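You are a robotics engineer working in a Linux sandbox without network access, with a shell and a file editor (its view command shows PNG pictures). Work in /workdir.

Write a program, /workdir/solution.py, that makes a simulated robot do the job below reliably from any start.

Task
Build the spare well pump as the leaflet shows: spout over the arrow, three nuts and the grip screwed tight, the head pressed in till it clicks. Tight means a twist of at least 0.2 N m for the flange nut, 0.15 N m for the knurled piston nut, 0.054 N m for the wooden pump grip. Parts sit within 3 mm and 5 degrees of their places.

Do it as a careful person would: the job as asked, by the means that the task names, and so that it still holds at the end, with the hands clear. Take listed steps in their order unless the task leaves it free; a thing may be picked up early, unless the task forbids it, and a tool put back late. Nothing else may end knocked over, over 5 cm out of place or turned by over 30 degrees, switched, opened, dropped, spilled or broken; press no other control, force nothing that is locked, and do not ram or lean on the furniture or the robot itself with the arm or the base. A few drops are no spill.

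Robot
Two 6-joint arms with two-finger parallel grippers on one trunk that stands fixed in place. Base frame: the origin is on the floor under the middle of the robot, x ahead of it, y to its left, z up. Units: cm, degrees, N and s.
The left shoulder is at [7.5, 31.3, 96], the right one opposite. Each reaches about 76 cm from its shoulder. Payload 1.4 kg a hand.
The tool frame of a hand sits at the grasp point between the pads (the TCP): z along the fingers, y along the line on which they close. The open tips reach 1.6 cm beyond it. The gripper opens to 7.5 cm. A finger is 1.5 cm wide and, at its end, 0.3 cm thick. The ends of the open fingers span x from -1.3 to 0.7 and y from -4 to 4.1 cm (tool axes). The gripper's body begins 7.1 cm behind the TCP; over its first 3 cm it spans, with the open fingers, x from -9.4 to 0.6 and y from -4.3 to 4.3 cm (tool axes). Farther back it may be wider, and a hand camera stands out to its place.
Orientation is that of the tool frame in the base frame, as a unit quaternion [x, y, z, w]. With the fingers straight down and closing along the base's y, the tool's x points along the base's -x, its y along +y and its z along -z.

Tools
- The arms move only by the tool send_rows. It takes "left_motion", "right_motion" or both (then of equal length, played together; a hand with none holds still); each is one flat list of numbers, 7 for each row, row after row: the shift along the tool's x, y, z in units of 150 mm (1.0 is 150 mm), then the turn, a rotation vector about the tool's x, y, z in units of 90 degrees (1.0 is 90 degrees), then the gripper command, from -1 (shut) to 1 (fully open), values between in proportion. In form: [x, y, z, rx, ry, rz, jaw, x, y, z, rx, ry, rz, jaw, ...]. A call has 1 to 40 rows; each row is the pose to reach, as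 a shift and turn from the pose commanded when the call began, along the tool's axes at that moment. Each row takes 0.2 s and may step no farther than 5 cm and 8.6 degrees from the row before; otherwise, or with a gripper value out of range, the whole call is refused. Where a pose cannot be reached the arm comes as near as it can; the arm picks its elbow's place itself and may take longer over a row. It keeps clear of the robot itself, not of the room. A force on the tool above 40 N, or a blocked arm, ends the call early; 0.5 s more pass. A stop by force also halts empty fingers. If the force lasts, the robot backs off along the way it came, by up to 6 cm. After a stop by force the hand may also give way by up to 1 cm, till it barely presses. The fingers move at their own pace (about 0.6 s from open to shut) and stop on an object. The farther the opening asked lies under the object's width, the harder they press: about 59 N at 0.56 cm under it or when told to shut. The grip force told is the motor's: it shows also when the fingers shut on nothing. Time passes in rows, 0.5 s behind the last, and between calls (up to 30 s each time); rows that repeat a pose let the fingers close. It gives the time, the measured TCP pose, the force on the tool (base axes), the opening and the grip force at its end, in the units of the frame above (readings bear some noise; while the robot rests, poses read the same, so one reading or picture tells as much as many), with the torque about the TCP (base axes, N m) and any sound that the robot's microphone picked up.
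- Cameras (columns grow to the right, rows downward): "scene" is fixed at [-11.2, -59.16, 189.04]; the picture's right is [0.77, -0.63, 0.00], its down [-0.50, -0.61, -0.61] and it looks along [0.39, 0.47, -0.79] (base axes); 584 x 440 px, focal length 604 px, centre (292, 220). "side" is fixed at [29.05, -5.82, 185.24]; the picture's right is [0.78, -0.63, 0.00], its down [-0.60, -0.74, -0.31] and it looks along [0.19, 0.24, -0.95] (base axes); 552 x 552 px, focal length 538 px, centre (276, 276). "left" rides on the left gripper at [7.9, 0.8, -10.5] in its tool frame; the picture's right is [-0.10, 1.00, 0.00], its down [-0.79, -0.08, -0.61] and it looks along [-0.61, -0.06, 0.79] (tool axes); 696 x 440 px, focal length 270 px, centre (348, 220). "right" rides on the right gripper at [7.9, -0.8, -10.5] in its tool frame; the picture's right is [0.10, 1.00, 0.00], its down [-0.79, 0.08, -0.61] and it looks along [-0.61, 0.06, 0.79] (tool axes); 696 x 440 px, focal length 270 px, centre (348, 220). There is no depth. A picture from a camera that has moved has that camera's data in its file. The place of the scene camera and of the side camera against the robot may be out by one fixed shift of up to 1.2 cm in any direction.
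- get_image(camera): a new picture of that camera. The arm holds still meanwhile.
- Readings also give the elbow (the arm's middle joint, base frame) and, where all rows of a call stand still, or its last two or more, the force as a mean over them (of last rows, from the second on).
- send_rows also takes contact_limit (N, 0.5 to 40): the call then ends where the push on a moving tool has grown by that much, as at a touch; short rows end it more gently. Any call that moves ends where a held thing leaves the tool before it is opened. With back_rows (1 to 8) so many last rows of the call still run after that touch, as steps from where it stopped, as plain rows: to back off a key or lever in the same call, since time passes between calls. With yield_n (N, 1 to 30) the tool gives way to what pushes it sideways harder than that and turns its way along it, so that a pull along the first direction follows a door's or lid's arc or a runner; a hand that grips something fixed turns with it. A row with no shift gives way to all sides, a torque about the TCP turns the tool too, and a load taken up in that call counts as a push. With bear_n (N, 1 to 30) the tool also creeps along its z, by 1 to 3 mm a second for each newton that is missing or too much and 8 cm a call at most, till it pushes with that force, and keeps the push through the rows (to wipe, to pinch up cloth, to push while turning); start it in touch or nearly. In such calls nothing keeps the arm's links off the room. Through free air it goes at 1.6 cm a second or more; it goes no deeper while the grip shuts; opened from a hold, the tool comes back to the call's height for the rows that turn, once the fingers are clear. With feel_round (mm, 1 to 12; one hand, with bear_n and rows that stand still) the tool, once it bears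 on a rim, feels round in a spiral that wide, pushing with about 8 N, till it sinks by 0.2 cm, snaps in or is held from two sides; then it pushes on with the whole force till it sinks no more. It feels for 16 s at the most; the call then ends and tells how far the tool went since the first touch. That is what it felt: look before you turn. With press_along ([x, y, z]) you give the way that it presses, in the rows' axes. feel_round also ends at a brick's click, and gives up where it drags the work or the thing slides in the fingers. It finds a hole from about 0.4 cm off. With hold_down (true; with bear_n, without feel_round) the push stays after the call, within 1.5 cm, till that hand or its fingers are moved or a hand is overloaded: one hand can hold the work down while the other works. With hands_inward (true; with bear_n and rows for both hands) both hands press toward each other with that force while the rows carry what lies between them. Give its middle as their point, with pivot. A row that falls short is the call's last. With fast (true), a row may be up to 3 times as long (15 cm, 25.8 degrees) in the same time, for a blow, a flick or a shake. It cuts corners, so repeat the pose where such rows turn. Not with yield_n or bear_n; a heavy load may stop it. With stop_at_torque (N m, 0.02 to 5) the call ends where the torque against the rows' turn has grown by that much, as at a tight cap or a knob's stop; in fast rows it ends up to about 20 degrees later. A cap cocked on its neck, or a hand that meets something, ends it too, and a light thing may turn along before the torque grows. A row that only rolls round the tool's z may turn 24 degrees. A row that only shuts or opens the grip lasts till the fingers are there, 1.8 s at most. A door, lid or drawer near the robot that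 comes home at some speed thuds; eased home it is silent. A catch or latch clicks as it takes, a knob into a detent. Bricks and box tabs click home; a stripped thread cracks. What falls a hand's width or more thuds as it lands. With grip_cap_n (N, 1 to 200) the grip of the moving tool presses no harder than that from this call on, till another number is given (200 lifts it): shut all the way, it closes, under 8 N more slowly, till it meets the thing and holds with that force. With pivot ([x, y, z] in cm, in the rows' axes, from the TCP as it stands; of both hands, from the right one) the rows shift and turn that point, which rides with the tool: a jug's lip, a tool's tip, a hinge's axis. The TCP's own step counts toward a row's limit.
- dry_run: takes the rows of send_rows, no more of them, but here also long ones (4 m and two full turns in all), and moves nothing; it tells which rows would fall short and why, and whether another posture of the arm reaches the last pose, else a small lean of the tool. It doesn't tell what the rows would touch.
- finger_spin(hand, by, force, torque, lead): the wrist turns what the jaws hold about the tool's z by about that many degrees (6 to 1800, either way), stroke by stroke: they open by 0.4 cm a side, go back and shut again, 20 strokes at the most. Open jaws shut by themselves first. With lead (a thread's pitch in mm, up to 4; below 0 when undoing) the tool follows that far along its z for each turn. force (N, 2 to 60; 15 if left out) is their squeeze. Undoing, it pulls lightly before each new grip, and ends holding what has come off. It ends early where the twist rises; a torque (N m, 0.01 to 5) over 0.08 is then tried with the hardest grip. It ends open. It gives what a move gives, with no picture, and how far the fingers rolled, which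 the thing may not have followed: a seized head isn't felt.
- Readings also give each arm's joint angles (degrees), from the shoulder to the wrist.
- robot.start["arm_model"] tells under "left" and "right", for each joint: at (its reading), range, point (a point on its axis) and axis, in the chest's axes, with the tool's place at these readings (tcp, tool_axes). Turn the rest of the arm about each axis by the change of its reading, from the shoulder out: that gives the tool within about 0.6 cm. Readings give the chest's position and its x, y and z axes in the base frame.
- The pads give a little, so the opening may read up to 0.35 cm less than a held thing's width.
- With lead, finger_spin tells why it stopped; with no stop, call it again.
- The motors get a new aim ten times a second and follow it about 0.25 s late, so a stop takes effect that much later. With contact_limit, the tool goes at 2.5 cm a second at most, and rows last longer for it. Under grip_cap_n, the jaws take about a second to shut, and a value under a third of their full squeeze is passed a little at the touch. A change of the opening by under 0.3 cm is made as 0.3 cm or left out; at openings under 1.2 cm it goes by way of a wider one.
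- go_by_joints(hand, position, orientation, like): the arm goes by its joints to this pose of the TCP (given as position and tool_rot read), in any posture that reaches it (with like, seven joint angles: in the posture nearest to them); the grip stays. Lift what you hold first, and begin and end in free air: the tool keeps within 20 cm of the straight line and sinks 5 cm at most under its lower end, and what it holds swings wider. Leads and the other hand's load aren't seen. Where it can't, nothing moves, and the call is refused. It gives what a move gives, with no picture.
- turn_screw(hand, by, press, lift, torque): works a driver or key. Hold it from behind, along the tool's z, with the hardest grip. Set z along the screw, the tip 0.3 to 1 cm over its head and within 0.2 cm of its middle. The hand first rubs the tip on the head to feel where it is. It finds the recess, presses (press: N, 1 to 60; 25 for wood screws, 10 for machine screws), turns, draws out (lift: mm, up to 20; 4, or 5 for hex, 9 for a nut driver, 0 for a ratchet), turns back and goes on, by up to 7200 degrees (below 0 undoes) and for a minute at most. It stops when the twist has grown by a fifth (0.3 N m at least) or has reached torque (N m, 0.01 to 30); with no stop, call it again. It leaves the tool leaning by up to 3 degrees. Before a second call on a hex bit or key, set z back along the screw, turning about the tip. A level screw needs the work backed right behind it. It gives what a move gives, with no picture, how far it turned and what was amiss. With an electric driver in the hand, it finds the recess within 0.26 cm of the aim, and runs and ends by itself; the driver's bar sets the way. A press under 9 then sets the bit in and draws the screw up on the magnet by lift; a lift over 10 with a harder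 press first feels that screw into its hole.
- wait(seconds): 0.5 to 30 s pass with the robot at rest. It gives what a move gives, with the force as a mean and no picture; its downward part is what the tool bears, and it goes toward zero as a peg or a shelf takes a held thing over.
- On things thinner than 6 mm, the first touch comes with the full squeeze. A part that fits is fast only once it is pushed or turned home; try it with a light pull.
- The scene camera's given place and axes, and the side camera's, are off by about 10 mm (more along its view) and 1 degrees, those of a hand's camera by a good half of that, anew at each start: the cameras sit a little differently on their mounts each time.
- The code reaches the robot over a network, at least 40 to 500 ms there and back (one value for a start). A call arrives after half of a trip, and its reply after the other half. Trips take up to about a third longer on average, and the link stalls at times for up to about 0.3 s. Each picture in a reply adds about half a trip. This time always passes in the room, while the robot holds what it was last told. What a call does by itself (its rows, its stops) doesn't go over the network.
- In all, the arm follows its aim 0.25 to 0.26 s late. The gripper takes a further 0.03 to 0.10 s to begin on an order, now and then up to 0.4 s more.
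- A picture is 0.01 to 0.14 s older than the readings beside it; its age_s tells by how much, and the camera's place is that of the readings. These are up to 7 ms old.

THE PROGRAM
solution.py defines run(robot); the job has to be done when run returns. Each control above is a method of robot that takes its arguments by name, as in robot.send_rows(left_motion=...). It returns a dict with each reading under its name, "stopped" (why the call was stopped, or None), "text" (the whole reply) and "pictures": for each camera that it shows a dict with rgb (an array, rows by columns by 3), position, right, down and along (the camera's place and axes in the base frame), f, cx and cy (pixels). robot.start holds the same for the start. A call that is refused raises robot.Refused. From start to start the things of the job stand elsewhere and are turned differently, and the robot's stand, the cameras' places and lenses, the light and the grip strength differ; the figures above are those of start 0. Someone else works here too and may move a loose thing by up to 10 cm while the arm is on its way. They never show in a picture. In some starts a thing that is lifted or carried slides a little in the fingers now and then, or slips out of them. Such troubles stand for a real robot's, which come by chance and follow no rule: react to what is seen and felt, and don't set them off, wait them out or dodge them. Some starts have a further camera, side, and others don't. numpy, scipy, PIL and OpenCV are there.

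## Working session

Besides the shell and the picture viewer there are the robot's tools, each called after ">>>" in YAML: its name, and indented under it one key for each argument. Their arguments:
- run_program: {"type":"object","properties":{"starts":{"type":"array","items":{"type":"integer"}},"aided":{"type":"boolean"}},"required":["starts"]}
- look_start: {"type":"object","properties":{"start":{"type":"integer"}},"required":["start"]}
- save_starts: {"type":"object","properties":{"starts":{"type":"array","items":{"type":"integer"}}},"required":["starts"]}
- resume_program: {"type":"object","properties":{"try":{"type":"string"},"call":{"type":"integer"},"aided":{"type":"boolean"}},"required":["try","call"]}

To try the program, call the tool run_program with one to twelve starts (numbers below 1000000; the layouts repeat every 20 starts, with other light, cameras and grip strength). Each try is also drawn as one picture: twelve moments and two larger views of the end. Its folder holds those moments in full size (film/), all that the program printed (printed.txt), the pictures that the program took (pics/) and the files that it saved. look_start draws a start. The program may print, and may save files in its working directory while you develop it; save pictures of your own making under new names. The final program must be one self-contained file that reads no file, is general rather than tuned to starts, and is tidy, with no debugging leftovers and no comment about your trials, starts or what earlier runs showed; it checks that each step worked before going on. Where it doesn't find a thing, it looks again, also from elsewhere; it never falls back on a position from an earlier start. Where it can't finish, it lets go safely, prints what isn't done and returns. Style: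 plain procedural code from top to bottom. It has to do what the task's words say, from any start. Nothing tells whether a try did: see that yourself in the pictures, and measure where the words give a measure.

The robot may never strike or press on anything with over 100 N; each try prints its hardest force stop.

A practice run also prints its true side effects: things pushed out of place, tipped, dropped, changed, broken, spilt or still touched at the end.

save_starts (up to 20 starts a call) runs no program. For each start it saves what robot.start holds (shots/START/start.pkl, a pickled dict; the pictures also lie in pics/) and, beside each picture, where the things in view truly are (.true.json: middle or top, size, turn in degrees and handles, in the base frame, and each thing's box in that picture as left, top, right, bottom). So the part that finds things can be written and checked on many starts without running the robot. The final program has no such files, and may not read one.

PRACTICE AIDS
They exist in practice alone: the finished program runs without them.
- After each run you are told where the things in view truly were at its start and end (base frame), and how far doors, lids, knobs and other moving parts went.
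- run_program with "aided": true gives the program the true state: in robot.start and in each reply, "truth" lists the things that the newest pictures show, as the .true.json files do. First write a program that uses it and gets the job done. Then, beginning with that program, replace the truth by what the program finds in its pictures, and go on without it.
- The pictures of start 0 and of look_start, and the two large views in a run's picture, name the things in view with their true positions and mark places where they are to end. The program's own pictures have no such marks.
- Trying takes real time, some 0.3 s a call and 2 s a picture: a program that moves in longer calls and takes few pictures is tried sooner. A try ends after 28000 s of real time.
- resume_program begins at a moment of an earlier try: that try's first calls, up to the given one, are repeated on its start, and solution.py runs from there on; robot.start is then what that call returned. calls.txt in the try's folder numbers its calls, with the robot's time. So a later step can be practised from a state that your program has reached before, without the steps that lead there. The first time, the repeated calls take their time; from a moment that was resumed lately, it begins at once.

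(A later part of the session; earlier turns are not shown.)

```bash
cd /workdir; cat src/i_handle.py
```

```text
# ---------------------------------------------------------------- taking and setting down

# For each grasp: the part, the point on it between the pads, its width there, how far out on the pads, the squeeze.
GRASPS = {key: SimpleNamespace(part=part, point=np.array(point, float), width=width, pads=np.array([0.15, 0, out]),
                               squeeze=squeeze, opening=min(width + 1.8, OPEN), least=width - (0.6 if squeeze else 2))
          for key, part, point, width, out, squeeze in (
              ('stud1', 'foot', (0, -STUD_Y, 5.2), 0.76, 0.6, 200), ('stud2', 'foot', (0, STUD_Y, 5.2), 0.76, 0.6, 200),
              ('gasket', 'gasket', (0, 0, 0.15), GASKET_WIDTH, 1.2, None), ('poppet', 'poppet', (0, 0, 2.8), 1.26, 1.15, 30),
              ('barrel', 'barrel', (0, 0, 10.6), 5.56, 0.0, 200), ('nut1', 'nut1', (0, 0, 1.1), 2.62, 1.0, 30),
              ('nut2', 'nut2', (0, 0, 1.1), 2.62, 1.0, 30), ('piston', 'piston', (0, 0, 15.0), 0.78, 0.3, 200),
              ('neck', 'piston', (0, 0, 13.05), 0.78, 1.2, 200), ('shank', 'piston', (0, 0, 10.0), 0.78, 0.95, 7),
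              ('disc', 'piston', (0, 0, 0.15), 4.06, 1.1, 200), ('faces', 'piston', (0, 0, 0.7), 1.39, 2.45, 200),
              ('seal', 'seal', (0, 0, 1.25), 4.24, 1.15, 15), ('knurl', 'knurl', (0, 0, 2.05), 2.44, 0.9, 40),
              ('head', 'head', (0, 0, 1.3), 5.76, 0.9, 200), ('grip', 'grip', (0, 0, 2.77), 2.16, 0.2, 200))}


def hold_on(key, heading, pitch):
    """The tool's pose in a part's own frame when it has that grasp."""
    return aim(GRASPS[key].point, heading, pitch) @ shift(*-GRASPS[key].pads)


def heading_of(T):
    return wrap(bearing(T[:3, 1]) - 90)


def upright(hold, point, heading):
    """The tool's pose when a part, held as given, stands upright on a point."""
    return shift(*point) @ turn(Z, heading - heading_of(hold)) @ hold


def holds_for(key, T, pitches):
    """Ways to hold a part that is at the pose T: from all round if it stands, else from its ends or its sides."""
    if T[2, 2] > 0.5:
        headings = (90, -90) if key in ('gasket', 'grip') else range(0, 360, 10)
        return [hold_on(key, heading, pitch) for pitch in pitches for heading in headings]
    return [inverse(T) @ aim(apply(T, GRASPS[key].point), bearing(T[:3, 2]) + back, pitch) @ shift(*-GRASPS[key].pads)
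            for pitch in (0, 10, -10, 20, -20, 30, 40, 50) for back in ((90, 270) if key == 'faces' else (0, 180))]


def room_to_take(hand, key, poses):
    """How free a hand is at each of these poses, on its way in and on its way up."""
    name, poses = GRASPS[key].part, np.array(poses)
    bodies = obstacles([name] + carried(name))
    return np.min([clearance(hand, P, GRASPS[key].opening, bodies) + extra
                   for P, extra in ((poses, 0.3), (poses @ shift(z=-4), -0.3), (shift(z=3) @ poses, 0))], 0)


def choose_hold(key, T, pitches, rate=None):
    """The hand and the hold that suit best at the pose T, and by rate(hand, holds) for what comes after, or None."""
    holds, best = np.array(holds_for(key, T, pitches)), (0, None)
    for hand in HANDS:
        free = room_to_take(hand, key, T @ holds)
        good = np.nonzero(free > 0.45)[0]
        if len(good):
            later = rate(hand, holds[good]) if rate else np.ones(len(good))
            scores = (np.minimum(free[good], 1.5) + joints(hand, T @ holds[good])[1].clip(max=30) / 40
                      + 2 * np.minimum(later, 1.5) - 0.3 * good / len(holds) - 9 * (later < 0.3))
            best = max(best, (scores.max(), (hand, holds[good[scores.argmax()]])), key=lambda entry: entry[0])
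    return best[1]


def shows(name, view):
    verdict = view.report.get(name)
    return verdict and (verdict.vague or verdict.size > 20 and not poor(verdict))


def expect(name, *views):
    """Makes sure that the views don't speak against a part's being where it is thought to be."""
    if not any(shows(name, view) for view in views) and any(poor(view.report[name]) for view in views if name in view.report):
        world.misses[name] = MISSES
        raise Trouble(f'the {name} is not where it should be')


def inspect_disc(hand, T):
    """Looks at the disc of the standing piston, which is out of sight from the pose T at the top of its rod."""
    watch(hand, apply(where('piston'), Z), T[:3, 1])
    expect('piston', look(hand))


def reach(hand, key, hold):
    """Brings the open fingers round a part, looking on the way."""
    grasp = GRASPS[key]
    make_room(hand)
    if world.frames[grasp.part].parent is None:
        loosen(grasp.part, (0.15, 0.15, 0, 0, 0, 1), shift(*apply(where(grasp.part), grasp.point)))
        if key == 'piston':
            inspect_disc(hand, where('piston') @ hold)
    travel(hand, where(grasp.part) @ hold @ shift(z=-4), grasp.opening)
    expect(grasp.part, look(hand))
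    go(hand, where(grasp.part) @ hold @ shift(z=-1.5))
    look(hand)
    settle(hand, where(grasp.part) @ hold, [grasp.pads], 0.13, 1.0)


def shut_on(hand, grasp, squeeze):
    set_jaws(hand, 0.0, 3, grip_cap_n=squeeze)
    if abs(world.gap[hand] + 0.15 - grasp.width) > 0.45:
        raise Trouble(f'the {grasp.part} is not between the fingers')


def take_hold(hand, key):
    """Shuts the jaws on a part, which then rides with the hand, centred between the pads."""
    grasp = GRASPS[key]
    if key == 'gasket':
        set_jaws(hand, grasp.width - 0.8, 3)
    else:
        shut_on(hand, grasp, grasp.squeeze)
    loosen(grasp.part, (0.06, 0.4, 0.06, 3, 1, 3), where(hand) @ shift(*grasp.pads))
    attach(grasp.part, hand)
    world.grasp[hand] = grasp
    for _ in range(2):
        across = where(hand)[:3, 1]
        points = apply(where(grasp.part), grasp.point + np.outer((-0.6, 0.6), Z))
        learn([across @ point_rows(grasp.part, point, hand) for point in points],
              (where(hand)[:3, 3] - points) @ across, (0.05, 0.05))


def release(hand, parent=None):
    """Notes that a hand holds nothing any more."""
    grasp = world.grasp.pop(hand)
    if world.frames[grasp.part].parent == hand:
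        attach(grasp.part, parent)
    loosen(grasp.part, (0.1, 0.1, 0.1, 1, 1, 1))
    return grasp


def let_go(hand, parent=None):
    set_jaws(hand, release(hand, parent).opening, 2, grip_cap_n=200)
    withdraw(hand)


def withdraw(hand):
    world.trim[hand] = np.eye(4)
    go(hand, where(hand) @ shift(z=-4))


def slacken(hand, amount=1.0):
    """Allows that the held part has slid or swung between the pads."""
    grasp = world.grasp[hand]
    loosen(grasp.part, np.array((0.15, 0.02, 0.15, 0.4, 2.5, 0.4)) * amount, where(hand) @ shift(*grasp.pads))


def pick(hand, key, hold):
    reach(hand, key, hold)
    take_hold(hand, key)
    go(hand, shift(z=3.5) @ where(hand))
    slacken(hand)
    expect(GRASPS[key].part, look(hand))


def take_from(hand, key, heading, pitch):
    """Takes hold of an upright part with the fingers toward heading; the other hand lets go of it."""
    name = GRASPS[key].part
    giver = world.frames[name].parent
    reach(hand, key, hold_on(key, heading - bearing(where(name)[:3, 0]), pitch))
    take_hold(hand, key)
    if giver in HANDS:
        let_go(giver)
        slacken(hand)
        look_both(hand)


def supposing(poses, test):
    """The outcome of a test if some parts were at other poses."""
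    frames = world.frames
    world.frames = {**frames, **{name: SimpleNamespace(parent=None, T=T) for name, T in poses.items()}}
    outcome = test()
    world.frames = frames
    return outcome


def lanes():
    """Points along which the hands have to pass before the piston goes in."""
    ends = [(shoulder(hand), world.site) for hand in HANDS]
    for name in ('gasket', 'barrel'):
        if not on_seat(name):
            ends += [(shoulder('left'), where(name)[:3, 3]), (world.site, where(name)[:3, 3])]
    return np.vstack([np.linspace(a, b, 30) for a, b in ends])


def racks():
    """The places where the gasket and the grip were kept."""
    return [(SHAPES[name], T) for name, T in world.racks.items()]


def spare_spots(name):
    """Free spots on the board, the handiest first."""
    spots = apply(where('board'), grid(np.arange(-12.5, 13, 2.5), np.arange(-38, 39, 2.5), 0))
    free = distance(spots + Z, obstacles([name] + carried(name)) + racks() + world.track, 12)
    far = np.min([norm((spots - shoulder(hand))[:, :2]) for hand in HANDS], 0)
    scores = free.clip(max=8) - 0.15 * np.abs(far - 42) - 0.08 * norm(spots - where(name)[:3, 3])
    if name == 'piston':
        scores += 0.7 * norm((spots[:, None] - lanes())[..., :2]).min(1).clip(max=17)
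    order = np.argsort(-scores)
    return spots[order[(free > MARKS[name][2] + 2)[order]]]


def spare_poses(hand, name, hold):
    """The poses at which a hand can leave a part; the gasket and the grip go back where they were."""
    if name in world.racks:
        sets = [[world.racks[name] @ turn(Z, angle) for angle in (90, -90)]]
    else:
        ways = [np.eye(4)] + [shift(z=1.2) @ turn(Y, angle) for angle in (90, -90) if name == 'knurl']
        sets = ([shift(*spot) @ turn(Z, angle) @ way for angle in range(0, 360, 15)]
                for spot in spare_spots(name) for way in ways)
    choices = []
    for poses in map(np.array, sets):
        free = room_to_take(hand, name, poses @ hold)
        if free.max() > 0.4:
            choices.append(poses[(np.minimum(free, 0.8) + joints(hand, poses @ hold)[1] / 100).argmax()])
    return choices


def set_down(hand, test=lambda: True):
    """Sets the held part down on a free spot, if need be on its rim, and if possible so that a test passes."""
    name = world.grasp[hand].part

    def hold():
        return (shift(z=MARKS[name][2] * np.sin(np.radians(lean))) @ turn(Y, lean)
                @ upright(inverse(world.frames[name].T), (0, 0, 0), 0))

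    for lean in (0, 12, 24):
        choices = spare_poses(hand, name, hold())
        if choices:
            break
    else:
        raise Trouble(f'there is no place to set the {name} down')
    T = next((T for T in choices if supposing({name: T}, test)), min(choices, key=lambda T: strain(T[:3, 3])))
    make_room(hand)
    travel(hand, shift(z=2) @ T @ hold())
    slacken(hand)
    look(hand)
    settle(hand, shift(z=0.5) @ T @ hold(), [world.grasp[hand].pads], 0.2, 1.0)
    go(hand, shift(z=-0.15) @ T @ hold(), step=0.3)
    yaw = bearing((inverse(T) @ where(name))[:3, 0])
    let_go(hand)
    lay(name, T @ turn(Z, yaw))
    if name == 'piston':
        inspect_disc(hand, where(hand))
    else:
        expect(name, look(hand))


def make_way(plan, keep=()):
    """Moves aside the loose parts that are in the way of a plan, and gives that plan, or None."""
    if plan():
        return plan()
    away = {name: shift(z=-99) for name in SMALL_PARTS if world.frames[name].parent is None and name not in keep}
    if supposing(away, plan):
        for name in sorted(away, key=lambda name: name == 'piston'):
            others = {other: away[other] for other in away if other != name}
            if supposing(others, plan):
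                away = others
        for name in list(away):
            del away[name]
            move_aside(name, partial(supposing, away, plan), keep)
    return plan()


def move_aside(name, test, keep=()):
    if name == 'piston' and where(name)[2, 2] < 0.5:
        return stand_piston(test, keep)
    taker = make_way(lambda: choose_hold(name, where(name), SEATS[name].pitches + (25, 15)), (name, *keep))
    if not taker:
        raise Trouble(f'the {name} is out of reach')
    pick(taker[0], name, taker[1])
    set_down(taker[0], test)


def plan_raising():
    """The hand, the hold and the shifts that raise the lying piston by its rod, about the rim of its disc, or None."""
    T = where('piston')
    rim, point = apply(T, unit(T[2, :3] * (-1, -1, 0)) * 2.03), apply(T, GRASPS['shank'].point)
    arc = [turn(unit(np.cross(T[:3, 2], Z)), share * between(T[:3, 2], Z), rim) for share in np.linspace(0, 1, 16)]
    shifts = [shift(*apply(A, point) - point) for A in arc]
    shifts.append(shift(z=4) @ shifts[-1])

    def rate(hand, holds):
        return np.min([clearance(hand, S @ T @ holds, 1.0, obstacles(['piston']) + [(DISC, A @ T)])
                       for S, A in zip(shifts[1::3], arc[1::3] + arc[-1:])], 0)

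    taker = choose_hold('shank', T, (), rate)
    return taker and (*taker, shifts)


def plan_drawing():
    """The hand, the hold and the way by which the lying piston can be drawn to where it can be raised, or None."""
    T = where('piston')
    for way in np.outer(range(6, 28, 3), -where('board')[:3, 0]):
        swept = np.vstack([apply(T, SHAPES['piston'].at[::5]) + share * way for share in np.linspace(0, 1, 12)])
        if distance(swept, obstacles(['piston'])).min() > 0.5 and supposing({'piston': shift(*0.6 * way) @ T}, plan_raising):
            taker = choose_hold('faces', T, (), lambda hand, holds: room_to_take(hand, 'faces', shift(*way) @ T @ holds))
            return taker and (*taker, way)
    return None


def draw_piston(hand, hold, way):
    reach(hand, 'faces', hold)
    shut_on(hand, GRASPS['faces'], 200)
    start = where(hand)
    for step in (0.6 * Z, way + 0.6 * Z, way):
        go(hand, shift(*step) @ start, step=1.0)
    lay('piston', shift(*(where(hand) - start)[:2, 3]) @ where('piston'))
    set_jaws(hand, GRASPS['faces'].opening, 2)
    withdraw(hand)
    expect('piston', look(hand))


def stand_piston(test, keep):
    """Raises the lying piston by its rod, which turns between the lightly shut pads, and stands it on the board."""
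    if not make_way(plan_raising, ('piston', *keep)) and make_way(plan_drawing, ('piston', *keep)):
        draw_piston(*plan_drawing())
    plan = make_way(plan_raising, ('piston', *keep))
    if not plan:
        raise Trouble('the piston is out of reach')
    (hand, hold, shifts), T = plan, where('piston')
    reach(hand, 'shank', hold)
    for attempt in range(1, 13):
        take_hold(hand, 'shank')
        if world.reply[hand + '_grip_force'] < 13:
            break
        set_jaws(hand, release(hand).opening + 0.37 * attempt % 0.6, 2)
    else:
        raise Trouble('the fingers press too hard on the rod')
    start = where(hand)
    send({hand: [(command(hand, S @ start), 0.0) for S in shifts + shifts[-1:] * 3]})
    trailing = turn(unit(np.cross(Z, T[:3, 2])), 2 * world.reply[hand + '_grip_force'])
    hanging = shift(*apply(where(hand), GRASPS['shank'].pads)) @ trailing @ shift(*-GRASPS['shank'].point)
    set_frame('piston', hand, inverse(where(hand)) @ hanging, (0.05, 0.05, 0.3, 0.5, 0.5, 0.1))
    slacken(hand, 2)
    expect('piston', look(hand))
    set_down(hand, test)


# ---------------------------------------------------------------- fitting parts together

# For each part: what it goes on and where it enters that, how far down it sinks by itself and how far in the end,
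# how closely it has to be lined up, and the pitches and the headings, for the left hand, that suit for it.
SEATS = {name: SimpleNamespace(base=base, point=point, rest=rest, home=home, tolerance=tolerance, pitches=pitches,
                               headings=headings)
         for name, base, point, rest, home, tolerance, pitches, headings in (
             ('gasket', 'foot', (0, 0, STUD_TOP), 2.9, 2.9, 0.07, (35, 25, 45), (-90,)),
             ('poppet', 'foot', (0, 0, FLANGE_TOP), 1.54, 1.54, 0.08, (40, 30, 50), (-50, -70, -30)),
             ('barrel', 'foot', (0, 0, STUD_TOP), 2.6, 2.6, 0.07, (45, 55, 35, 65), (-50,)),
             ('nut1', 'foot', (0, -STUD_Y, STUD_TOP), 0.97, 1.8, 0.06, (50, 45, 40), (-55, -35, -15, 5, 25)),
             ('nut2', 'foot', (0, STUD_Y, STUD_TOP), 0.97, 1.8, 0.06, (50, 45, 40), (-55, -35, -15, 5, 25)),
             ('piston', 'barrel', (0, 0, BARREL_HEIGHT), 10.2, 10.2, 0.08, (70, 60, 80), (-45, -30, -60)),
             ('seal', 'piston', (0, 0, ROD_TOP), 15.05, 15.05, 0.07, (45, 35, 55), (-45, -30, -60)),
             ('knurl', 'piston', (0, 0, ROD_TOP), 14.1, 14.9, 0.06, (50, 40, 55), (-45, -30, -60)),
             ('head', 'piston', (0, 0, ROD_TOP), 6.4, 6.85, 0.06, (45, 35, 55), (-40, -30, -55)),
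             ('grip', 'piston', (0, 0, ROD_TOP), 1.03, 1.42, 0.06, (45, 40, 50, 35), (-45, -55, -35)))}

# A part is aimed a little short of its seat, since on the rim it slides away from the robot.
LEAD = -0.03


def entry(name):
    return apply(where(SEATS[name].base), SEATS[name].point)


def depth_of(name):
    return (entry(name) - where(name)[:3, 3]) @ where(SEATS[name].base)[:3, 2]


def off_centre(name):
    return (where(name)[:3, 3] - entry(name)) @ where(SEATS[name].base)[:3, :2]


def on_seat(name, margin=0.0):
    """Tells whether a part has entered its seat, or is within a margin of that."""
    return (name in SEATS and SEATS[name].base in world.frames and name in world.frames
            and norm(off_centre(name)) < 0.6 + margin and 0.2 - margin < depth_of(name) < SEATS[name].home + 0.6)


def centre(name):
    """Takes in that a part has entered its seat, which leaves it little play."""
    rows = where(SEATS[name].base)[:3, :2].T @ point_rows(name, where(name)[:3, 3], SEATS[name].base)
    learn(rows, -off_centre(name), np.full(2, 0.15 if name == 'piston' else 0.06))


def piston_may_lean():
    """Allows that the piston has moved in the barrel, as far as the parts that guide it let it."""
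    loosen('piston', (0.1, 0.1, 0, 0.3, 0.3, 0))
    for name in ('piston', 'head', 'grip'):
        if on_seat(name) and depth_of(name) > 0.6:
            centre(name)


def seat(name, depth, doubt):
    """Enters a part as sitting at some depth on its seat."""
    base = SEATS[name].base
    yaw = bearing((inverse(where(base)) @ where(name))[:3, 0])
    set_frame(name, base, shift(*SEATS[name].point) @ shift(z=-depth) @ turn(Z, yaw), doubt)


def over_seat(name, hold, heading, height):
    """The tool's pose when a part, held as given, is at some height over its entry, the fingers toward heading."""
    T = upright(hold, entry(name) + (LEAD, 0, height), heading)
    if name in ('gasket', 'barrel'):
        period = 360 if name == 'barrel' else 180
        skew = bearing(where('foot')[:3, 0]) - bearing((T @ inverse(hold))[:3, 0])
        T = turn(Z, (skew + period / 2) % period - period / 2, entry(name)) @ T
    return T


def held_at(name, heading, height):
    return over_seat(name, inverse(world.frames[name].T), heading, height)


def holes(name):
    """The points of a held part that have to meet their counterparts, in the tool's axes."""
    ys = (STUD_Y, -STUD_Y) if name in ('gasket', 'barrel') else (0,)
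    return apply(world.frames[name].T, [(0, y, 0) for y in ys])


def room_at_seat(name, hand, holds, heading):
    """For each hold on a part, how free the hand is over the seat and where it lets go."""
    bodies = obstacles([name] + carried(name) + ['piston'] * (SEATS[name].base == 'piston'))
    lowest = {'seal': 6.5, 'knurl': 6.0}.get(name, SEATS[name].rest)
    return np.min([clearance(hand, [over_seat(name, hold, heading, height) for hold in holds], GRASPS[name].opening, bodies)
                   + extra for height, extra in ((2, 0), (-lowest, 0.8))], 0)


def plan_fetch(name):
    """The hand, the hold and the heading at the seat for a part, or None."""
    def rates(hand, holds):
        return np.array([room_at_seat(name, hand, holds, heading * SIDE[hand]).clip(max=1.5) - 0.05 * i
                         for i, heading in enumerate(SEATS[name].headings)])

    taker = choose_hold(name, where(name), SEATS[name].pitches, lambda hand, holds: rates(hand, holds).max(0))
    return taker and (*taker, SEATS[name].headings[rates(taker[0], taker[1:]).argmax()] * SIDE[taker[0]])


def fetch(name):
    """Takes a part and brings it over its seat, with the other hand's camera on it; gives hand and heading."""
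    for _ in range(3):
        plan = not (name == 'piston' and where(name)[2, 2] < 0.5) and make_way(partial(plan_fetch, name), (name,))
        if plan:
            break
        move_aside(name, partial(plan_fetch, name))
    else:
        raise Trouble(f'no hand can bring the {name} to its place')
    hand, hold, heading = plan
    pick(hand, name, hold)
    if room_at_seat(name, hand, [inverse(world.frames[name].T)], heading)[0] < -0.4:
        raise Trouble(f'the {name} has swung too far in the fingers')
    travel(hand, held_at(name, heading, 2))
    watch(OTHER[hand], entry(name))
    expect(name, *look_at_seat(hand, name))
    return hand, heading


def look_at_seat(hand, name, slack=1.0):
    slacken(hand, slack)
    if SEATS[name].base == 'piston':
        piston_may_lean()
    return look_both(hand)


def misses_at(hand, name, heading):
    """How far the holes of a held part are from where they should be just over its seat."""
    return apply(held_at(name, heading, 0.35), holes(name)) - apply(where(hand), holes(name))


def line_up(hand, name, heading):
    """Brings a held part right over its seat, with both cameras."""
    for _ in range(5):
        if norm(misses_at(hand, name, heading)[:, :2]).max() > 0.5:
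            go(hand, shift(z=max(depth_of(name) + 1.5, 0)) @ where(hand), step=0.5)
            settle(hand, held_at(name, heading, 1.5), holes(name), 0.2)
        settle(hand, held_at(name, heading, 0.35), holes(name), 0.8 * SEATS[name].tolerance)
        look_at_seat(hand, name, 0)
        if norm(misses_at(hand, name, heading) * (1, 1, 0.3)).max() < SEATS[name].tolerance:
            break


def sinks(hand, name, heading, depth):
    """Lowers a held part to some depth in its seat, rubs it round if it stays on the rim, and tells whether it went."""
    def is_in():
        look_at_seat(hand, name)
        misses = misses_at(hand, name, heading)
        return misses[:, 2].min() > depth - 0.05 and norm(misses[:, :2]).max() < 0.5

    go(hand, held_at(name, heading, -depth), step=0.15)
    if is_in():
        return True
    if name == 'gasket':
        return False
    T, ways = held_at(name, heading, 0.4 - depth), [apply(turn(Z, 45 * i), X) for i in range(16)] + [0 * X]
    push(hand, [(shift(*0.12 * way) @ T, entry(name), 1.5 * way - 4 * Z) for way in ways])
    go(hand, held_at(name, heading, -depth - 0.2), step=0.3)
    return is_in()


def enter(hand, name, heading):
    """Lines a held part up over its seat and lets it in by the first few millimetres."""
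    for _ in range(5):
        line_up(hand, name, heading)
        if all(sinks(hand, name, heading, depth) for depth in ((0.7, 2.1) if carried(name) else (0.7,))):
            return centre(name)
        go(hand, held_at(name, heading, 0.8), step=0.3)
        look_at_seat(hand, name)
    raise Trouble(f'the {name} does not go in')


def bring_in(name):
    """Ends with a part in a hand and entered into its seat; gives hand and heading."""
    def rate(hand, holds):
        return np.array([1.5 - abs(heading_of(where(name) @ hold) + 50 * SIDE[hand]) / 60 for hold in holds])

    if on_seat(name):
        taker = choose_hold(name, where(name), SEATS[name].pitches, rate)
        if not taker:
            raise Trouble(f'the {name} is out of reach')
        hand, hold = taker
        reach(hand, name, hold)
        take_hold(hand, name)
        watch(OTHER[hand], entry(name))
        return hand, heading_of(where(hand))
    hand, heading = fetch(name)
    enter(hand, name, heading)
    return hand, heading
```

```bash
cd /workdir; cat src/h_move.py; grep -n "#3[56]\|#7[01]" runs/057_start104/log.txt | cut -c1-400; sed -n 34,38p runs/057_start104/calls.txt | cut -c1-400; ls runs/057_start104 runs/057_start104/film | head -80 | tr '\n' ' '
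```

```text
# ---------------------------------------------------------------- moving and looking

TRIM_LIMIT = np.array([1.5, 1.5, 1.5, 4, 4, 4])
# Degrees by which each joint trails its command per N m.
GIVE = np.degrees(1 / np.array([360, 360, 360, 13.5, 13.5, 13.5]))
WEIGHTS = {'barrel': 4.0, 'piston': 2.1, 'knurl': 0.7, 'head': 0.7, 'poppet': 0.6}
# A thing counts as lost once it has been missed in this many pictures in a row.
MISSES = 3


def note(reply):
    world.reply = reply
    world.clicked |= 'snap' in reply['text'] or 'click' in reply['text']
    for hand in HANDS:
        note_pose(hand, read_pose(reply, hand))
        world.gap[hand] = reply[hand + '_finger_gap']


def send(legs, **options):
    """Plays rows of (commanded pose, opening) for one hand or both, and tells whether all of them ran."""
    motion = {}
    for hand, rows in legs.items():
        back = inverse(world.sent[hand])
        motion[hand + '_motion'] = [float(value) for T, gap in rows
                                    for value in (*step_of(back @ T) / (15, 15, 15, 90, 90, 90), 2 * gap / OPEN - 1)]
    reply = world.robot.send_rows(**motion, **options)
    note(reply)
    done = not reply['stopped'] and 'out of reach' not in reply['text']
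    for hand, rows in legs.items():
        world.sent[hand], world.jaw[hand] = rows[-1]
        if not done:
            world.trim[hand] = np.eye(4)
            world.sent[hand] = command(hand, where(hand))
    for hand, grasp in list(world.grasp.items()):
        if world.gap[hand] < grasp.least or not grasp.squeeze and reply[hand + '_grip_force'] < 1:
            release(hand)
            world.misses[grasp.part] = MISSES
            raise Trouble(f'the {grasp.part} has slipped out of the {hand} hand')
    return done


def command(hand, T, point=0 * Z, force=0 * Z):
    """The pose to send so that a hand's soft joints bear its load at T, and put a force on a point."""
    reading, lift = reading_for(hand, T) @ world.trim[hand], sum(WEIGHTS.get(name, 0) for name in carried(hand)) * Z
    q = joints(hand, reading)[0]
    ideal, axes, _ = chain(hand, q)
    torques = np.degrees(axes.T @ np.r_[force + lift, np.cross(point, force) + np.cross(T[:3, 3], lift)]) / 100
    return chain(hand, q + torques * (GIVE + world.errors[hand][12:18]))[0] @ inverse(ideal) @ reading


def play(hand, poses, gap):
    return all(send({hand: [(T, gap) for T in poses[i:i + 40]]}) for i in range(0, len(poses), 40))


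def go(hand, T, gap=None, step=2.0):
    """Moves a hand straight to a pose."""
    return play(hand, glide(world.sent[hand], command(hand, T), step, 8.2), world.jaw[hand] if gap is None else gap)


def miss(hand, T):
    """How far a hand is from a pose, with 8 degrees counted as a centimetre."""
    step = step_of(inverse(where(hand)) @ T)
    return max(norm(step[:3]), norm(step[3:]) / 8)


def settle(hand, T, marks, tolerance, upward=0.4):
    """Moves through free air until the marks, given in the tool's axes, truly are where the pose T puts them."""
    for _ in range(8):
        if not go(hand, T) or norm((apply(T, marks) - apply(where(hand), marks)) * (1, 1, upward)).max() < tolerance:
            break
        step = step_of(inverse(where(hand)) @ T)
        trim = step_of(world.trim[hand]) + step * (0.9 if norm(step[:3]) > 0.3 else 0.4)
        world.trim[hand] = pose(trim.clip(-TRIM_LIMIT, TRIM_LIMIT))


def push(hand, stations):
    """Takes a hand through stations of (pose, point, force on that point)."""
    poses = [world.sent[hand]]
    for station in stations:
        poses += glide(poses[-1], command(hand, *station), 1.0, 3.0)
    return play(hand, poses[1:] + 3 * poses[-1:], world.jaw[hand])


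def set_jaws(hand, gap, rows=1, **options):
    send({hand: [(world.sent[hand], min(gap, OPEN))] * rows}, **options)


def gets_to(hand, goal, gap):
    """Takes a hand through free air to a pose, and tells whether it got there."""
    way = find_way(hand, goal, world.gap[hand] if gap is None else max(gap, world.gap[hand]))
    world.trim[hand] = np.eye(4)
    if way is None or not all(go(hand, T, gap, 4.0) for T in way):
        return False
    lag = step_of(inverse(world.read[hand]) @ world.sent[hand])
    if not carried(hand) and (norm(lag[:3]) > 0.4 or norm(lag[3:]) > 1.2):
        # Rows count from the pose last commanded, which a stop leaves in doubt; a free arm shows it.
        world.sent[hand] = world.read[hand]
        go(hand, goal)
    return True


def travel(hand, goal, gap=None, first=True):
    """Takes a hand to a pose; if need be, the other hand gets out of the way."""
    for attempt in range(3):
        if gets_to(hand, goal, gap):
            return
        if attempt == 0 and first and not carried(OTHER[hand]):
            park(OTHER[hand], False)
    raise Trouble(f'the {hand} hand finds no free way')


def park(hand, first=True):
    T = aim((27, 38 * SIDE[hand], 101), -10 * SIDE[hand], 20)
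    if miss(hand, T) > 3:
        travel(hand, T, None, first)


def park_both():
    for hand in sorted(HANDS, key=lambda hand: -where(hand)[1, 3] * SIDE[hand]):
        park(hand)


def make_room(hand):
    if not carried(OTHER[hand]):
        park(OTHER[hand])


def picture(hand):
    squeezed = [world.gap[holder] + 0.1 for holder, grasp in world.grasp.items() if grasp.part == 'gasket']
    SHAPES['gasket'] = gasket_shape(min(squeezed + [GASKET_WIDTH]) / GASKET_WIDTH)
    view = new_view(hand, world.robot.get_image(camera=hand)['pictures'][hand])
    paint(view)
    return view


def count_misses(report):
    for name, verdict in report.items():
        if name in PARTS and verdict.size > 40 and not verdict.vague:
            world.misses[name] = world.misses[name] + 1 if poor(verdict) else 0


def look(hand):
    view = picture(hand)
    view.report = digest(view)
    count_misses(view.report)
    return view


def look_both(hand):
    return look(OTHER[hand]), look(hand)


def watch(hand, point, across=None):
    """Sets a hand's camera on a point, looking across a direction, or else across the other hand's line of sight."""
    poses = [aim(point, heading, pitch) @ shift(-1.5, 0, -far)
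             for heading in range(-120, 121, 10) for pitch in (35, 50, 65, 80) for far in (7, 11, 15, 20)]
    partner, choices = where(OTHER[hand]), []
    bodies = hand_bodies(partner, world.gap[OTHER[hand]]) + obstacles(carried(OTHER[hand]))
    sight = unit((point - apply(partner, LENS[OTHER[hand]][:3, 3])) * (1, 1, 0)) if across is None else across
    for T, room in zip(poses, clearance(hand, poses, OPEN, obstacles(), other=partner)):
        if room > 2:
            eye = apply(T, LENS[hand][:3, 3])
            way = unit(point - eye)
            marks = point - 1.2 * way + np.outer((-0.5, 0, 0.5), np.cross(way, Z)) + 0.3 * Z
            score = (1 - abs(way @ sight) - 0.5 * abs(way[2] + 0.4) - hidden(eye, marks, bodies).mean()
                     - 0.03 * norm(point - eye) + 0.1 * min(room, 5) - 0.002 * miss(hand, T))
            choices.append((score, T))
    choices.sort(key=lambda entry: -entry[0])
    if not any(miss(hand, T) < 2 or gets_to(hand, T, OPEN) for _, T in choices[:30:6]):
        raise Trouble(f'the {hand} hand finds no place to watch from')
66:#35 t70 l n3 (45.22 -17.80 88.38 h-89.5 p70.0 r-0.1) lag[-0.05  0.07  0.26] [-0.4 -0.1 -0. ] F[0.0, -1.0, 0.3] T[0.04, 0.0, -0.01] g0.7/55.5 {'grip_cap_n': 200}  
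121:#70 t136 l n3 (45.06 -17.67 88.47 h-90.6 p69.9 r-0.0) lag[-0.19 -0.26 -0.09] [ 0.3  0.  -0.3] F[0.3, -0.9, 0.8] T[-0.04, 0.02, -0.03] g0.7/55.9 {'grip_cap_n': 200}  
34 68.8 s send_rows
35 70.5 s send_rows
36 72.1 s send_rows
37 73.6 s send_rows
38 75.1 s send_rows
runs/057_start104: calls.txt ck_survey1.pkl ck_survey2.pkl film film.png log.txt o0026.jpg o0029.jpg o0031.jpg o0063.jpg o0065.jpg o0067.jpg pics printed.txt s0005.pkl s0007.pkl s0009.pkl s0011.pkl s0015.pkl s0017.pkl s0020.pkl s0022.pkl s0026.pkl s0029.pkl s0031.pkl s0042.pkl s0044.pkl s0046.pkl s0048.pkl s0052.pkl s0054.pkl s0056.pkl s0059.pkl s0063.pkl s0065.pkl s0067.pkl solution.py  runs/057_start104/film: 00_0s.png 01_13s.png 02_20s.png 03_34s.png 04_58s.png 05_68s.png 06_74s.png 07_86s.png 08_98s.png 09_113s.png 10_126s.png 11_137s.png 
```

View /workdir/runs/057_start104/film.png

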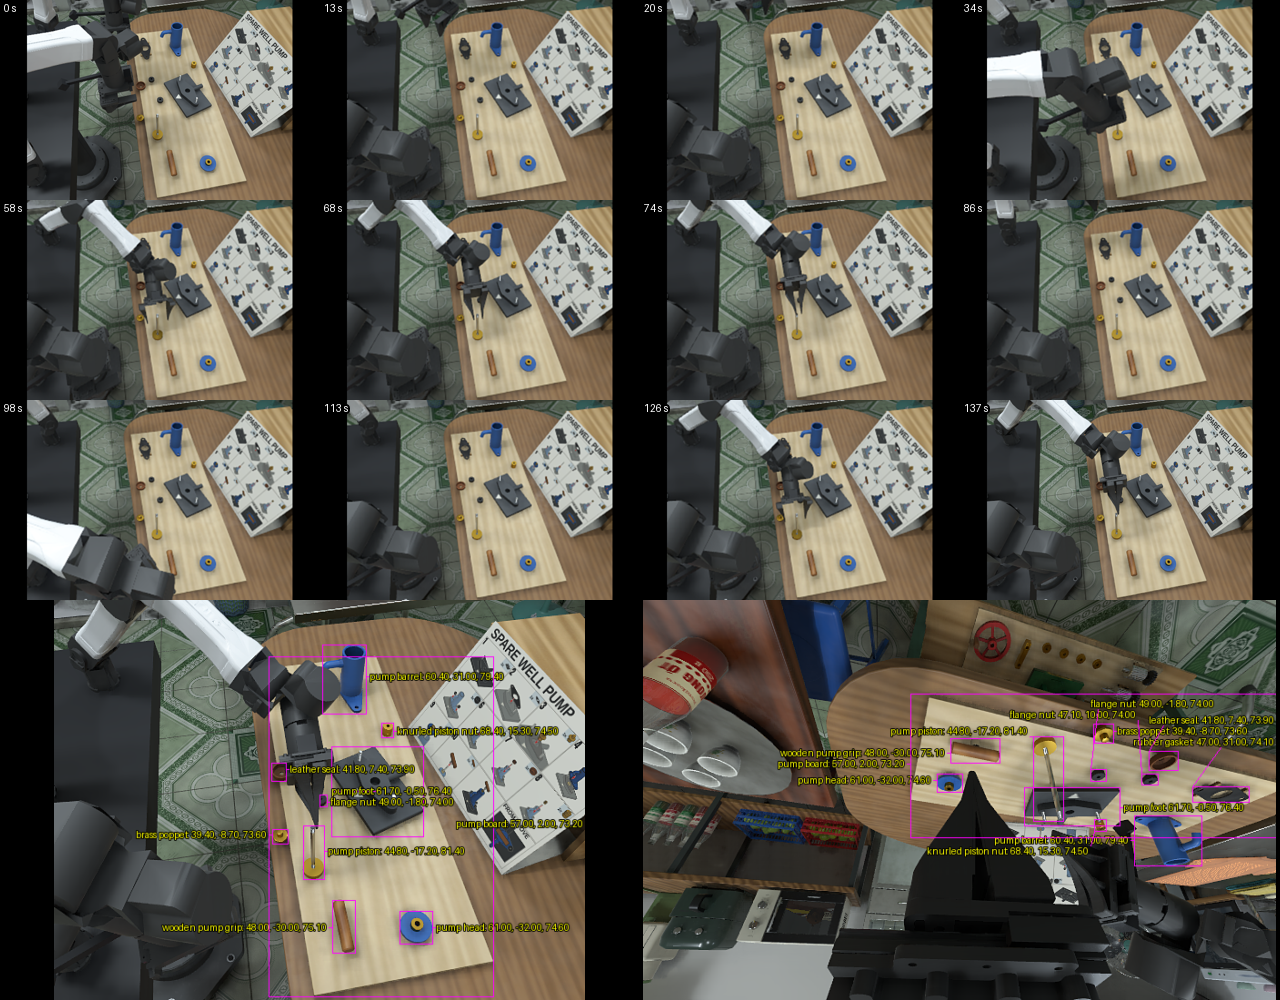

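```bash
cd /workdir; python dev/mont.py 057_start104 29 31 65 67 -c 400 0 1000 700 -s 0.8 -n 4; sed -n 64,70p runs/057_start104/log.txt | cut -c1-420; grep -n "" runs/057_start104/printed.txt | head
```

```text
#33 t68 l n1 (45.28 -17.86 88.61 h-89.7 p70.3 r-0.0) lag[-0.    0.02  0.43] [-0.7 -0.1 -0.2] F[-1.5, 1.5, 0.5] T[0.0, -0.01, 0.0] g2.61/0.1   
#34 t69 l n1 (45.26 -17.85 88.55 h-89.8 p70.4 r-0.1) lag[-0.01  0.02  0.43] [-0.8 -0.1 -0.4] F[-0.1, 1.1, 1.3] T[0.04, 0.02, -0.04] g2.61/0.0   
#35 t70 l n3 (45.22 -17.80 88.38 h-89.5 p70.0 r-0.1) lag[-0.05  0.07  0.26] [-0.4 -0.1 -0. ] F[0.0, -1.0, 0.3] T[0.04, 0.0, -0.01] g0.7/55.5 {'grip_cap_n': 200}  
!!!! Trouble('the piston has slipped out of the left hand') ['place_foot', 'move_aside', 'pick', 'go', 'play', '<genexpr>', 'send', 'send']
>> free_hands 
#37 t74 l n2 (45.56 -17.96 92.41 h-89.8 p71.1 r1.0) lag[-0.19  0.31 -0.94] [1.6 1.6 0.3] F[-0.6, 0.6, -0.6] T[0.0, 0.01, -0.01] g1.4/0.1 {'grip_cap_n': 200}  
#38 t75 l n3 (45.34 -14.07 92.83 h-89.4 p69.7 r-0.5) lag[-0.15  0.1  -0.91] [1.4 1.4 0.4] F[0.2, -1.1, -0.5] T[-0.01, -0.02, 0.04] g1.4/0.1   
1:While trying to bring the foot within reach: the piston has slipped out of the left hand.
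2:dev: stop after Trouble('the piston has slipped out of the left hand')
3:t 137 calls 71 real 262
```

View /workdir/v/a.png

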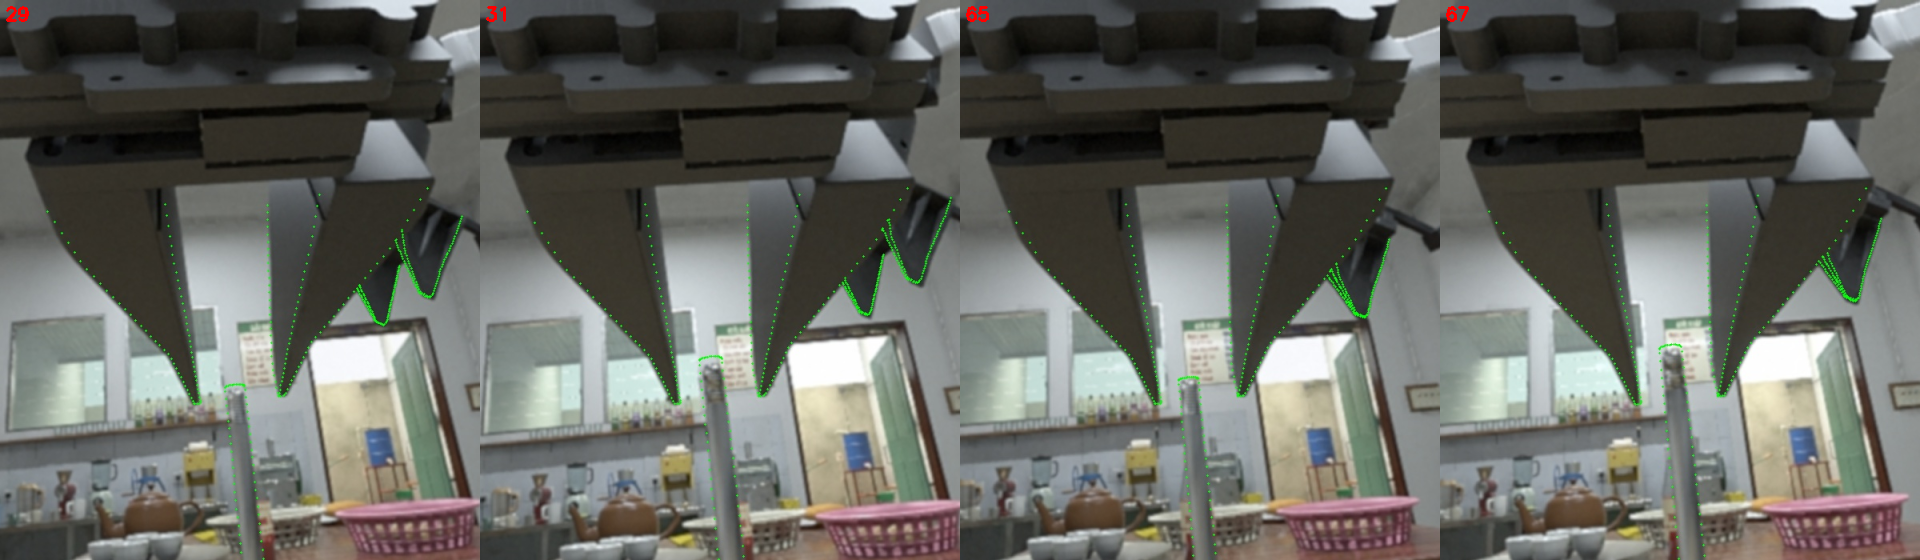

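```bash
cd /workdir; for r in runs/05[3-7]_*; do echo $r; grep -A14 ">> reach [a-z]* piston" $r/log.txt | grep "grip_cap_n" | sed -E 's/lag.*T\[[^]]*\]//' | cut -c1-120; done; grep -n "piston\|ROD" src/b_shapes.py; cat src/d_estimate.py
```

```text
runs/053_start0
#29 t56 l n3 (48.71 -5.30 88.53 h0.4 p69.9 r0.2)  g0.73/58.9 {'grip_cap_n': 200}  
runs/053_start15
#617 t832 r n3 (51.38 5.19 94.50 h65.6 p85.2 r0.2)  g0.74/59.9 {'grip_cap_n': 200}  
#735 t1037 r n3 (51.80 4.86 105.96 h59.9 p84.5 r2.4)  g0.7/59.9 {'grip_cap_n': 200}  
#736 t1038 l n2 (51.07 6.31 91.68 h-65.5 p89.6 r-0.6)  g5.88/0.6 {'grip_cap_n': 200}  
runs/053_start19
runs/053_start2
#545 t761 r n3 (51.25 4.83 94.53 h65.8 p84.8 r0.4)  g0.72/52.0 {'grip_cap_n': 200}  
#650 t961 r n3 (51.13 5.53 106.14 h60.4 p81.8 r1.0)  g0.76/52.4 {'grip_cap_n': 200}  
#651 t962 l n2 (50.39 5.91 92.25 h-64.5 p88.8 r-0.9)  g5.81/0.0 {'grip_cap_n': 200}  
runs/054_start100
runs/054_start103
#448 t640 r n3 (69.90 -26.71 88.40 h-0.9 p69.5 r-0.0)  g0.74/58.1 {'grip_cap_n': 200}  
#562 t760 r n3 (49.94 3.26 94.42 h70.0 p84.4 r0.2)  g0.7/58.2 {'grip_cap_n': 200}  
#663 t976 r n3 (49.77 3.21 105.87 h60.3 p83.8 r2.3)  g0.7/58.2 {'grip_cap_n': 200}  
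#664 t978 l n2 (49.10 4.33 92.13 h-65.6 p89.5 r-0.7)  g5.82/0.3 {'grip_cap_n': 200}  
runs/054_start106
#29 t57 l n3 (45.01 -10.34 88.49 h1.5 p69.6 r-0.0)  g0.71/50.4 {'grip_cap_n': 200}  
#48 t80 l n3 (57.03 -14.49 88.42 h-44.6 p69.9 r-0.3)  g0.71/50.0 {'grip_cap_n': 200}  
#68 t102 l n3 (57.11 -14.98 88.41 h-41.5 p69.9 r-0.2)  g0.73/49.7 {'grip_cap_n': 200}  
#549 t876 r n3 (57.31 -15.45 88.48 h-28.2 p69.8 r-0.4)  g0.71/50.5 {'grip_cap_n': 200}  
#681 t1037 r n3 (51.89 4.69 94.44 h70.1 p84.7 r-0.1)  g0.75/50.1 {'grip_cap_n': 200}  
#787 t1264 r n3 (52.17 5.40 106.14 h59.3 p83.1 r-0.1)  g0.75/50.0 {'grip_cap_n': 200}  
#788 t1266 l n2 (51.82 5.90 92.29 h-65.1 p89.3 r-0.1)  g5.81/0.3 {'grip_cap_n': 200}  
runs/054_start119
runs/055_start100
runs/056_start119
#438 t740 r n3 (64.36 -24.39 88.32 h-44.2 p69.9 r-0.1)  g0.72/52.9 {'grip_cap_n': 200}  
runs/057_start104
#70 t136 l n3 (45.06 -17.67 88.47 h-90.6 p69.9 r-0.0)  g0.7/55.9 {'grip_cap_n': 200}  
runs/057_start107
#29 t54 l n3 (54.66 0.60 88.39 h0.1 p69.9 r-0.0)  g0.72/49.9 {'grip_cap_n': 200}  
#412 t627 l n3 (49.05 53.64 88.40 h53.7 p69.8 r0.2)  g0.72/50.0 {'grip_cap_n': 200}  
#541 t770 r n3 (50.65 6.66 94.42 h70.0 p84.9 r-0.2)  g0.72/49.8 {'grip_cap_n': 200}  
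#635 t947 r n3 (51.25 7.02 106.68 h60.3 p83.1 r0.7)  g0.75/50.5 {'grip_cap_n': 200}  
#636 t948 l n2 (50.74 7.90 92.53 h-65.0 p89.6 r-0.1)  g5.82/0.5 {'grip_cap_n': 200}  
runs/057_start108
runs/057_start110
6:STUD_Y, STUD_TOP, FLANGE_TOP, GASKET_WIDTH, BARREL_HEIGHT, ROD_TOP = 6.6, 6.4, 3.5, 6.16, 12.45, 16.5
42:    'piston': shape([tube(2.03, 0, 1.39, BRASS), tube(0.39, 1.39, ROD_TOP - 0.05, GREY)], 0.3),
55:SMALL_PARTS = ('piston', 'poppet', 'knurl', 'seal', 'nut1', 'nut2')
56:PARTS = ('foot', 'gasket', 'barrel', 'poppet', 'nut1', 'nut2', 'piston', 'seal', 'knurl', 'head', 'grip')

# ---------------------------------------------------------------- the filter

FRAMES = ('left lens', 'right lens', 'board') + PARTS
# An arm's unknowns: joint offsets, play that changes as it moves, bending per N m, and the shift of its base.
ARM_GUESS = np.r_[np.zeros(12), 0, 0.04, 0.08, 0.25, 0.3, 0, np.zeros(3)]
PLAY = np.array([0.04, 0.04, 0.06, 0.12, 0.12, 0.2])
ARM_DOUBT = np.r_[0.5, 0.5, 0.5, 3, 3, 3, PLAY, 0.001, 0.03, 0.04, 0.15, 0.15, 0.15, 1, 1, 1]
SLOTS = {hand: slice(21 * i, 21 * i + 21) for i, hand in enumerate(HANDS)}
SLOTS.update({name: slice(42 + 6 * i, 48 + 6 * i) for i, name in enumerate(FRAMES)})
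UNKNOWNS = 42 + 6 * len(FRAMES)


def start_filter(start):
    world.doubt = np.diag(np.r_[ARM_DOUBT, ARM_DOUBT, np.ones(UNKNOWNS - 42)] ** 2)
    world.errors = {hand: ARM_GUESS.copy() for hand in HANDS}
    world.frames, world.read, world.gap, world.wood, world.covered = {}, {}, {}, {}, set()
    for hand in HANDS:
        world.read[hand], world.gap[hand] = read_pose(start, hand), start[hand + '_finger_gap']
        set_frame(hand + ' lens', hand, LENS[hand], (0.45, 0.45, 0.9, 0.5, 0.5, 0.5))


def read_pose(reply, hand):
    T = shift(*reply[hand + '_position'])
    T[:3, :3] = Rotation.from_quat(reply[hand + '_tool_rot']).as_matrix()
    return T


def note_pose(hand, read):
    """Takes in a hand's new reading; the farther it went, the less is known of the play in its joints."""
    moved = step_of(inverse(world.read[hand]) @ read)
    keep = np.exp(-(norm(moved[:3]) + norm(moved[3:]) / 3) / 25)
    play = np.arange(6, 12) + SLOTS[hand].start
    world.errors[hand][6:12] *= keep
    world.doubt[play] *= keep
    world.doubt[:, play] *= keep
    world.doubt[play, play] += (1 - keep ** 2) * PLAY ** 2
    world.read[hand] = read


def true_tool(hand, read, errors):
    q = joints(hand, read)[0]
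    ideal, _, torque = chain(hand, q)
    T, axes, _ = chain(hand, q + errors[:6] + errors[6:12] + errors[12:18] * torque)
    return shift(*errors[18:]) @ T @ inverse(ideal) @ read, np.c_[axes, axes, axes * torque, np.eye(6, 3)]


def reading_for(hand, T):
    """The pose that the arm has to read so that its tool truly is at T."""
    errors = world.errors[hand]
    T = shift(*-errors[18:]) @ T
    q = joints(hand, T)[0]
    ideal, _, torque = chain(hand, q)
    return chain(hand, q - errors[:6] - errors[6:12] - errors[12:18] * torque)[0] @ inverse(ideal) @ T


def locate(name, change=np.zeros(UNKNOWNS), known=None):
    """A frame's pose after a change of the unknowns, and its twist per unit of each unknown."""
    known = {} if known is None else known
    if name not in known:
        if name is None:
            T, J = np.eye(4), np.zeros((6, UNKNOWNS))
        elif name in HANDS:
            J = np.zeros((6, UNKNOWNS))
            T, J[:, SLOTS[name]] = true_tool(name, world.read[name], world.errors[name] + change[SLOTS[name]])
        else:
            T, J = locate(world.frames[name].parent, change, known)
            T, J = T @ world.frames[name].T @ pose(change[SLOTS[name]]), J.copy()
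            J[:, SLOTS[name]] = twists(T)
        known[name] = T, J
    return known[name]


def where(name):
    return locate(name)[0]


def set_frame(name, parent, T, doubt):
    world.frames[name] = SimpleNamespace(parent=parent, T=T)
    world.doubt[SLOTS[name]] = 0
    world.doubt[:, SLOTS[name]] = 0
    loosen(name, doubt)


def loosen(name, doubt, axes=None, company=()):
    """Allows that a thing has moved a little along and about its own axes, or the given ones, alone or in company."""
    spread, ways = np.zeros((UNKNOWNS, 6)), twists(where(name) if axes is None else axes) * doubt
    for mover in (name, *company):
        spread[SLOTS[mover]] = np.linalg.solve(twists(where(mover)), ways)
    world.doubt += spread @ spread.T


def things_may_slide(amount):
    """Allows that the foot has slid on the board, and the board with its load on the table."""
    if 'foot' in world.frames:
        doubt = np.array((0.1, 0.1, 0, 0, 0, 0.7)) * amount
        loosen('foot', doubt)
        loosen('board', doubt * (1, 1, 0, 0, 0, 0.2), None,
               [name for name in PARTS if name in world.frames and world.frames[name].parent is None])


def attach(name, parent):
    """Lets a thing ride with another parent from now on."""
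    (T, J), (P, K) = locate(name), locate(parent)
    F = np.eye(UNKNOWNS)
    F[SLOTS[name]] = np.linalg.solve(twists(T), J - K)
    world.doubt = F @ world.doubt @ F.T
    world.frames[name] = SimpleNamespace(parent=parent, T=inverse(P) @ T)


def commit(change, information):
    world.doubt = np.linalg.solve(np.eye(UNKNOWNS) + world.doubt @ information, world.doubt)
    world.doubt = (world.doubt + world.doubt.T) / 2
    for hand in HANDS:
        world.errors[hand] += change[SLOTS[hand]]
    for name, frame in world.frames.items():
        frame.T = frame.T @ pose(change[SLOTS[name]])


def learn(rows, misses, doubts):
    """Takes in measurements other than pictures: rows of a Jacobian, each with its miss and its doubt."""
    rows = np.array(rows) / np.array(doubts)[:, None]
    information = rows.T @ rows
    pull = rows.T @ (np.array(misses) / doubts)
    commit(np.linalg.solve(np.eye(UNKNOWNS) + world.doubt @ information, world.doubt @ pull), information)


def point_rows(name, point, other):
    """How a point that rides with one frame moves against another frame, per unit of each unknown."""
    return np.c_[np.eye(3), np.cross(point, np.eye(3)).T * -1] @ (locate(name)[1] - locate(other)[1])
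```

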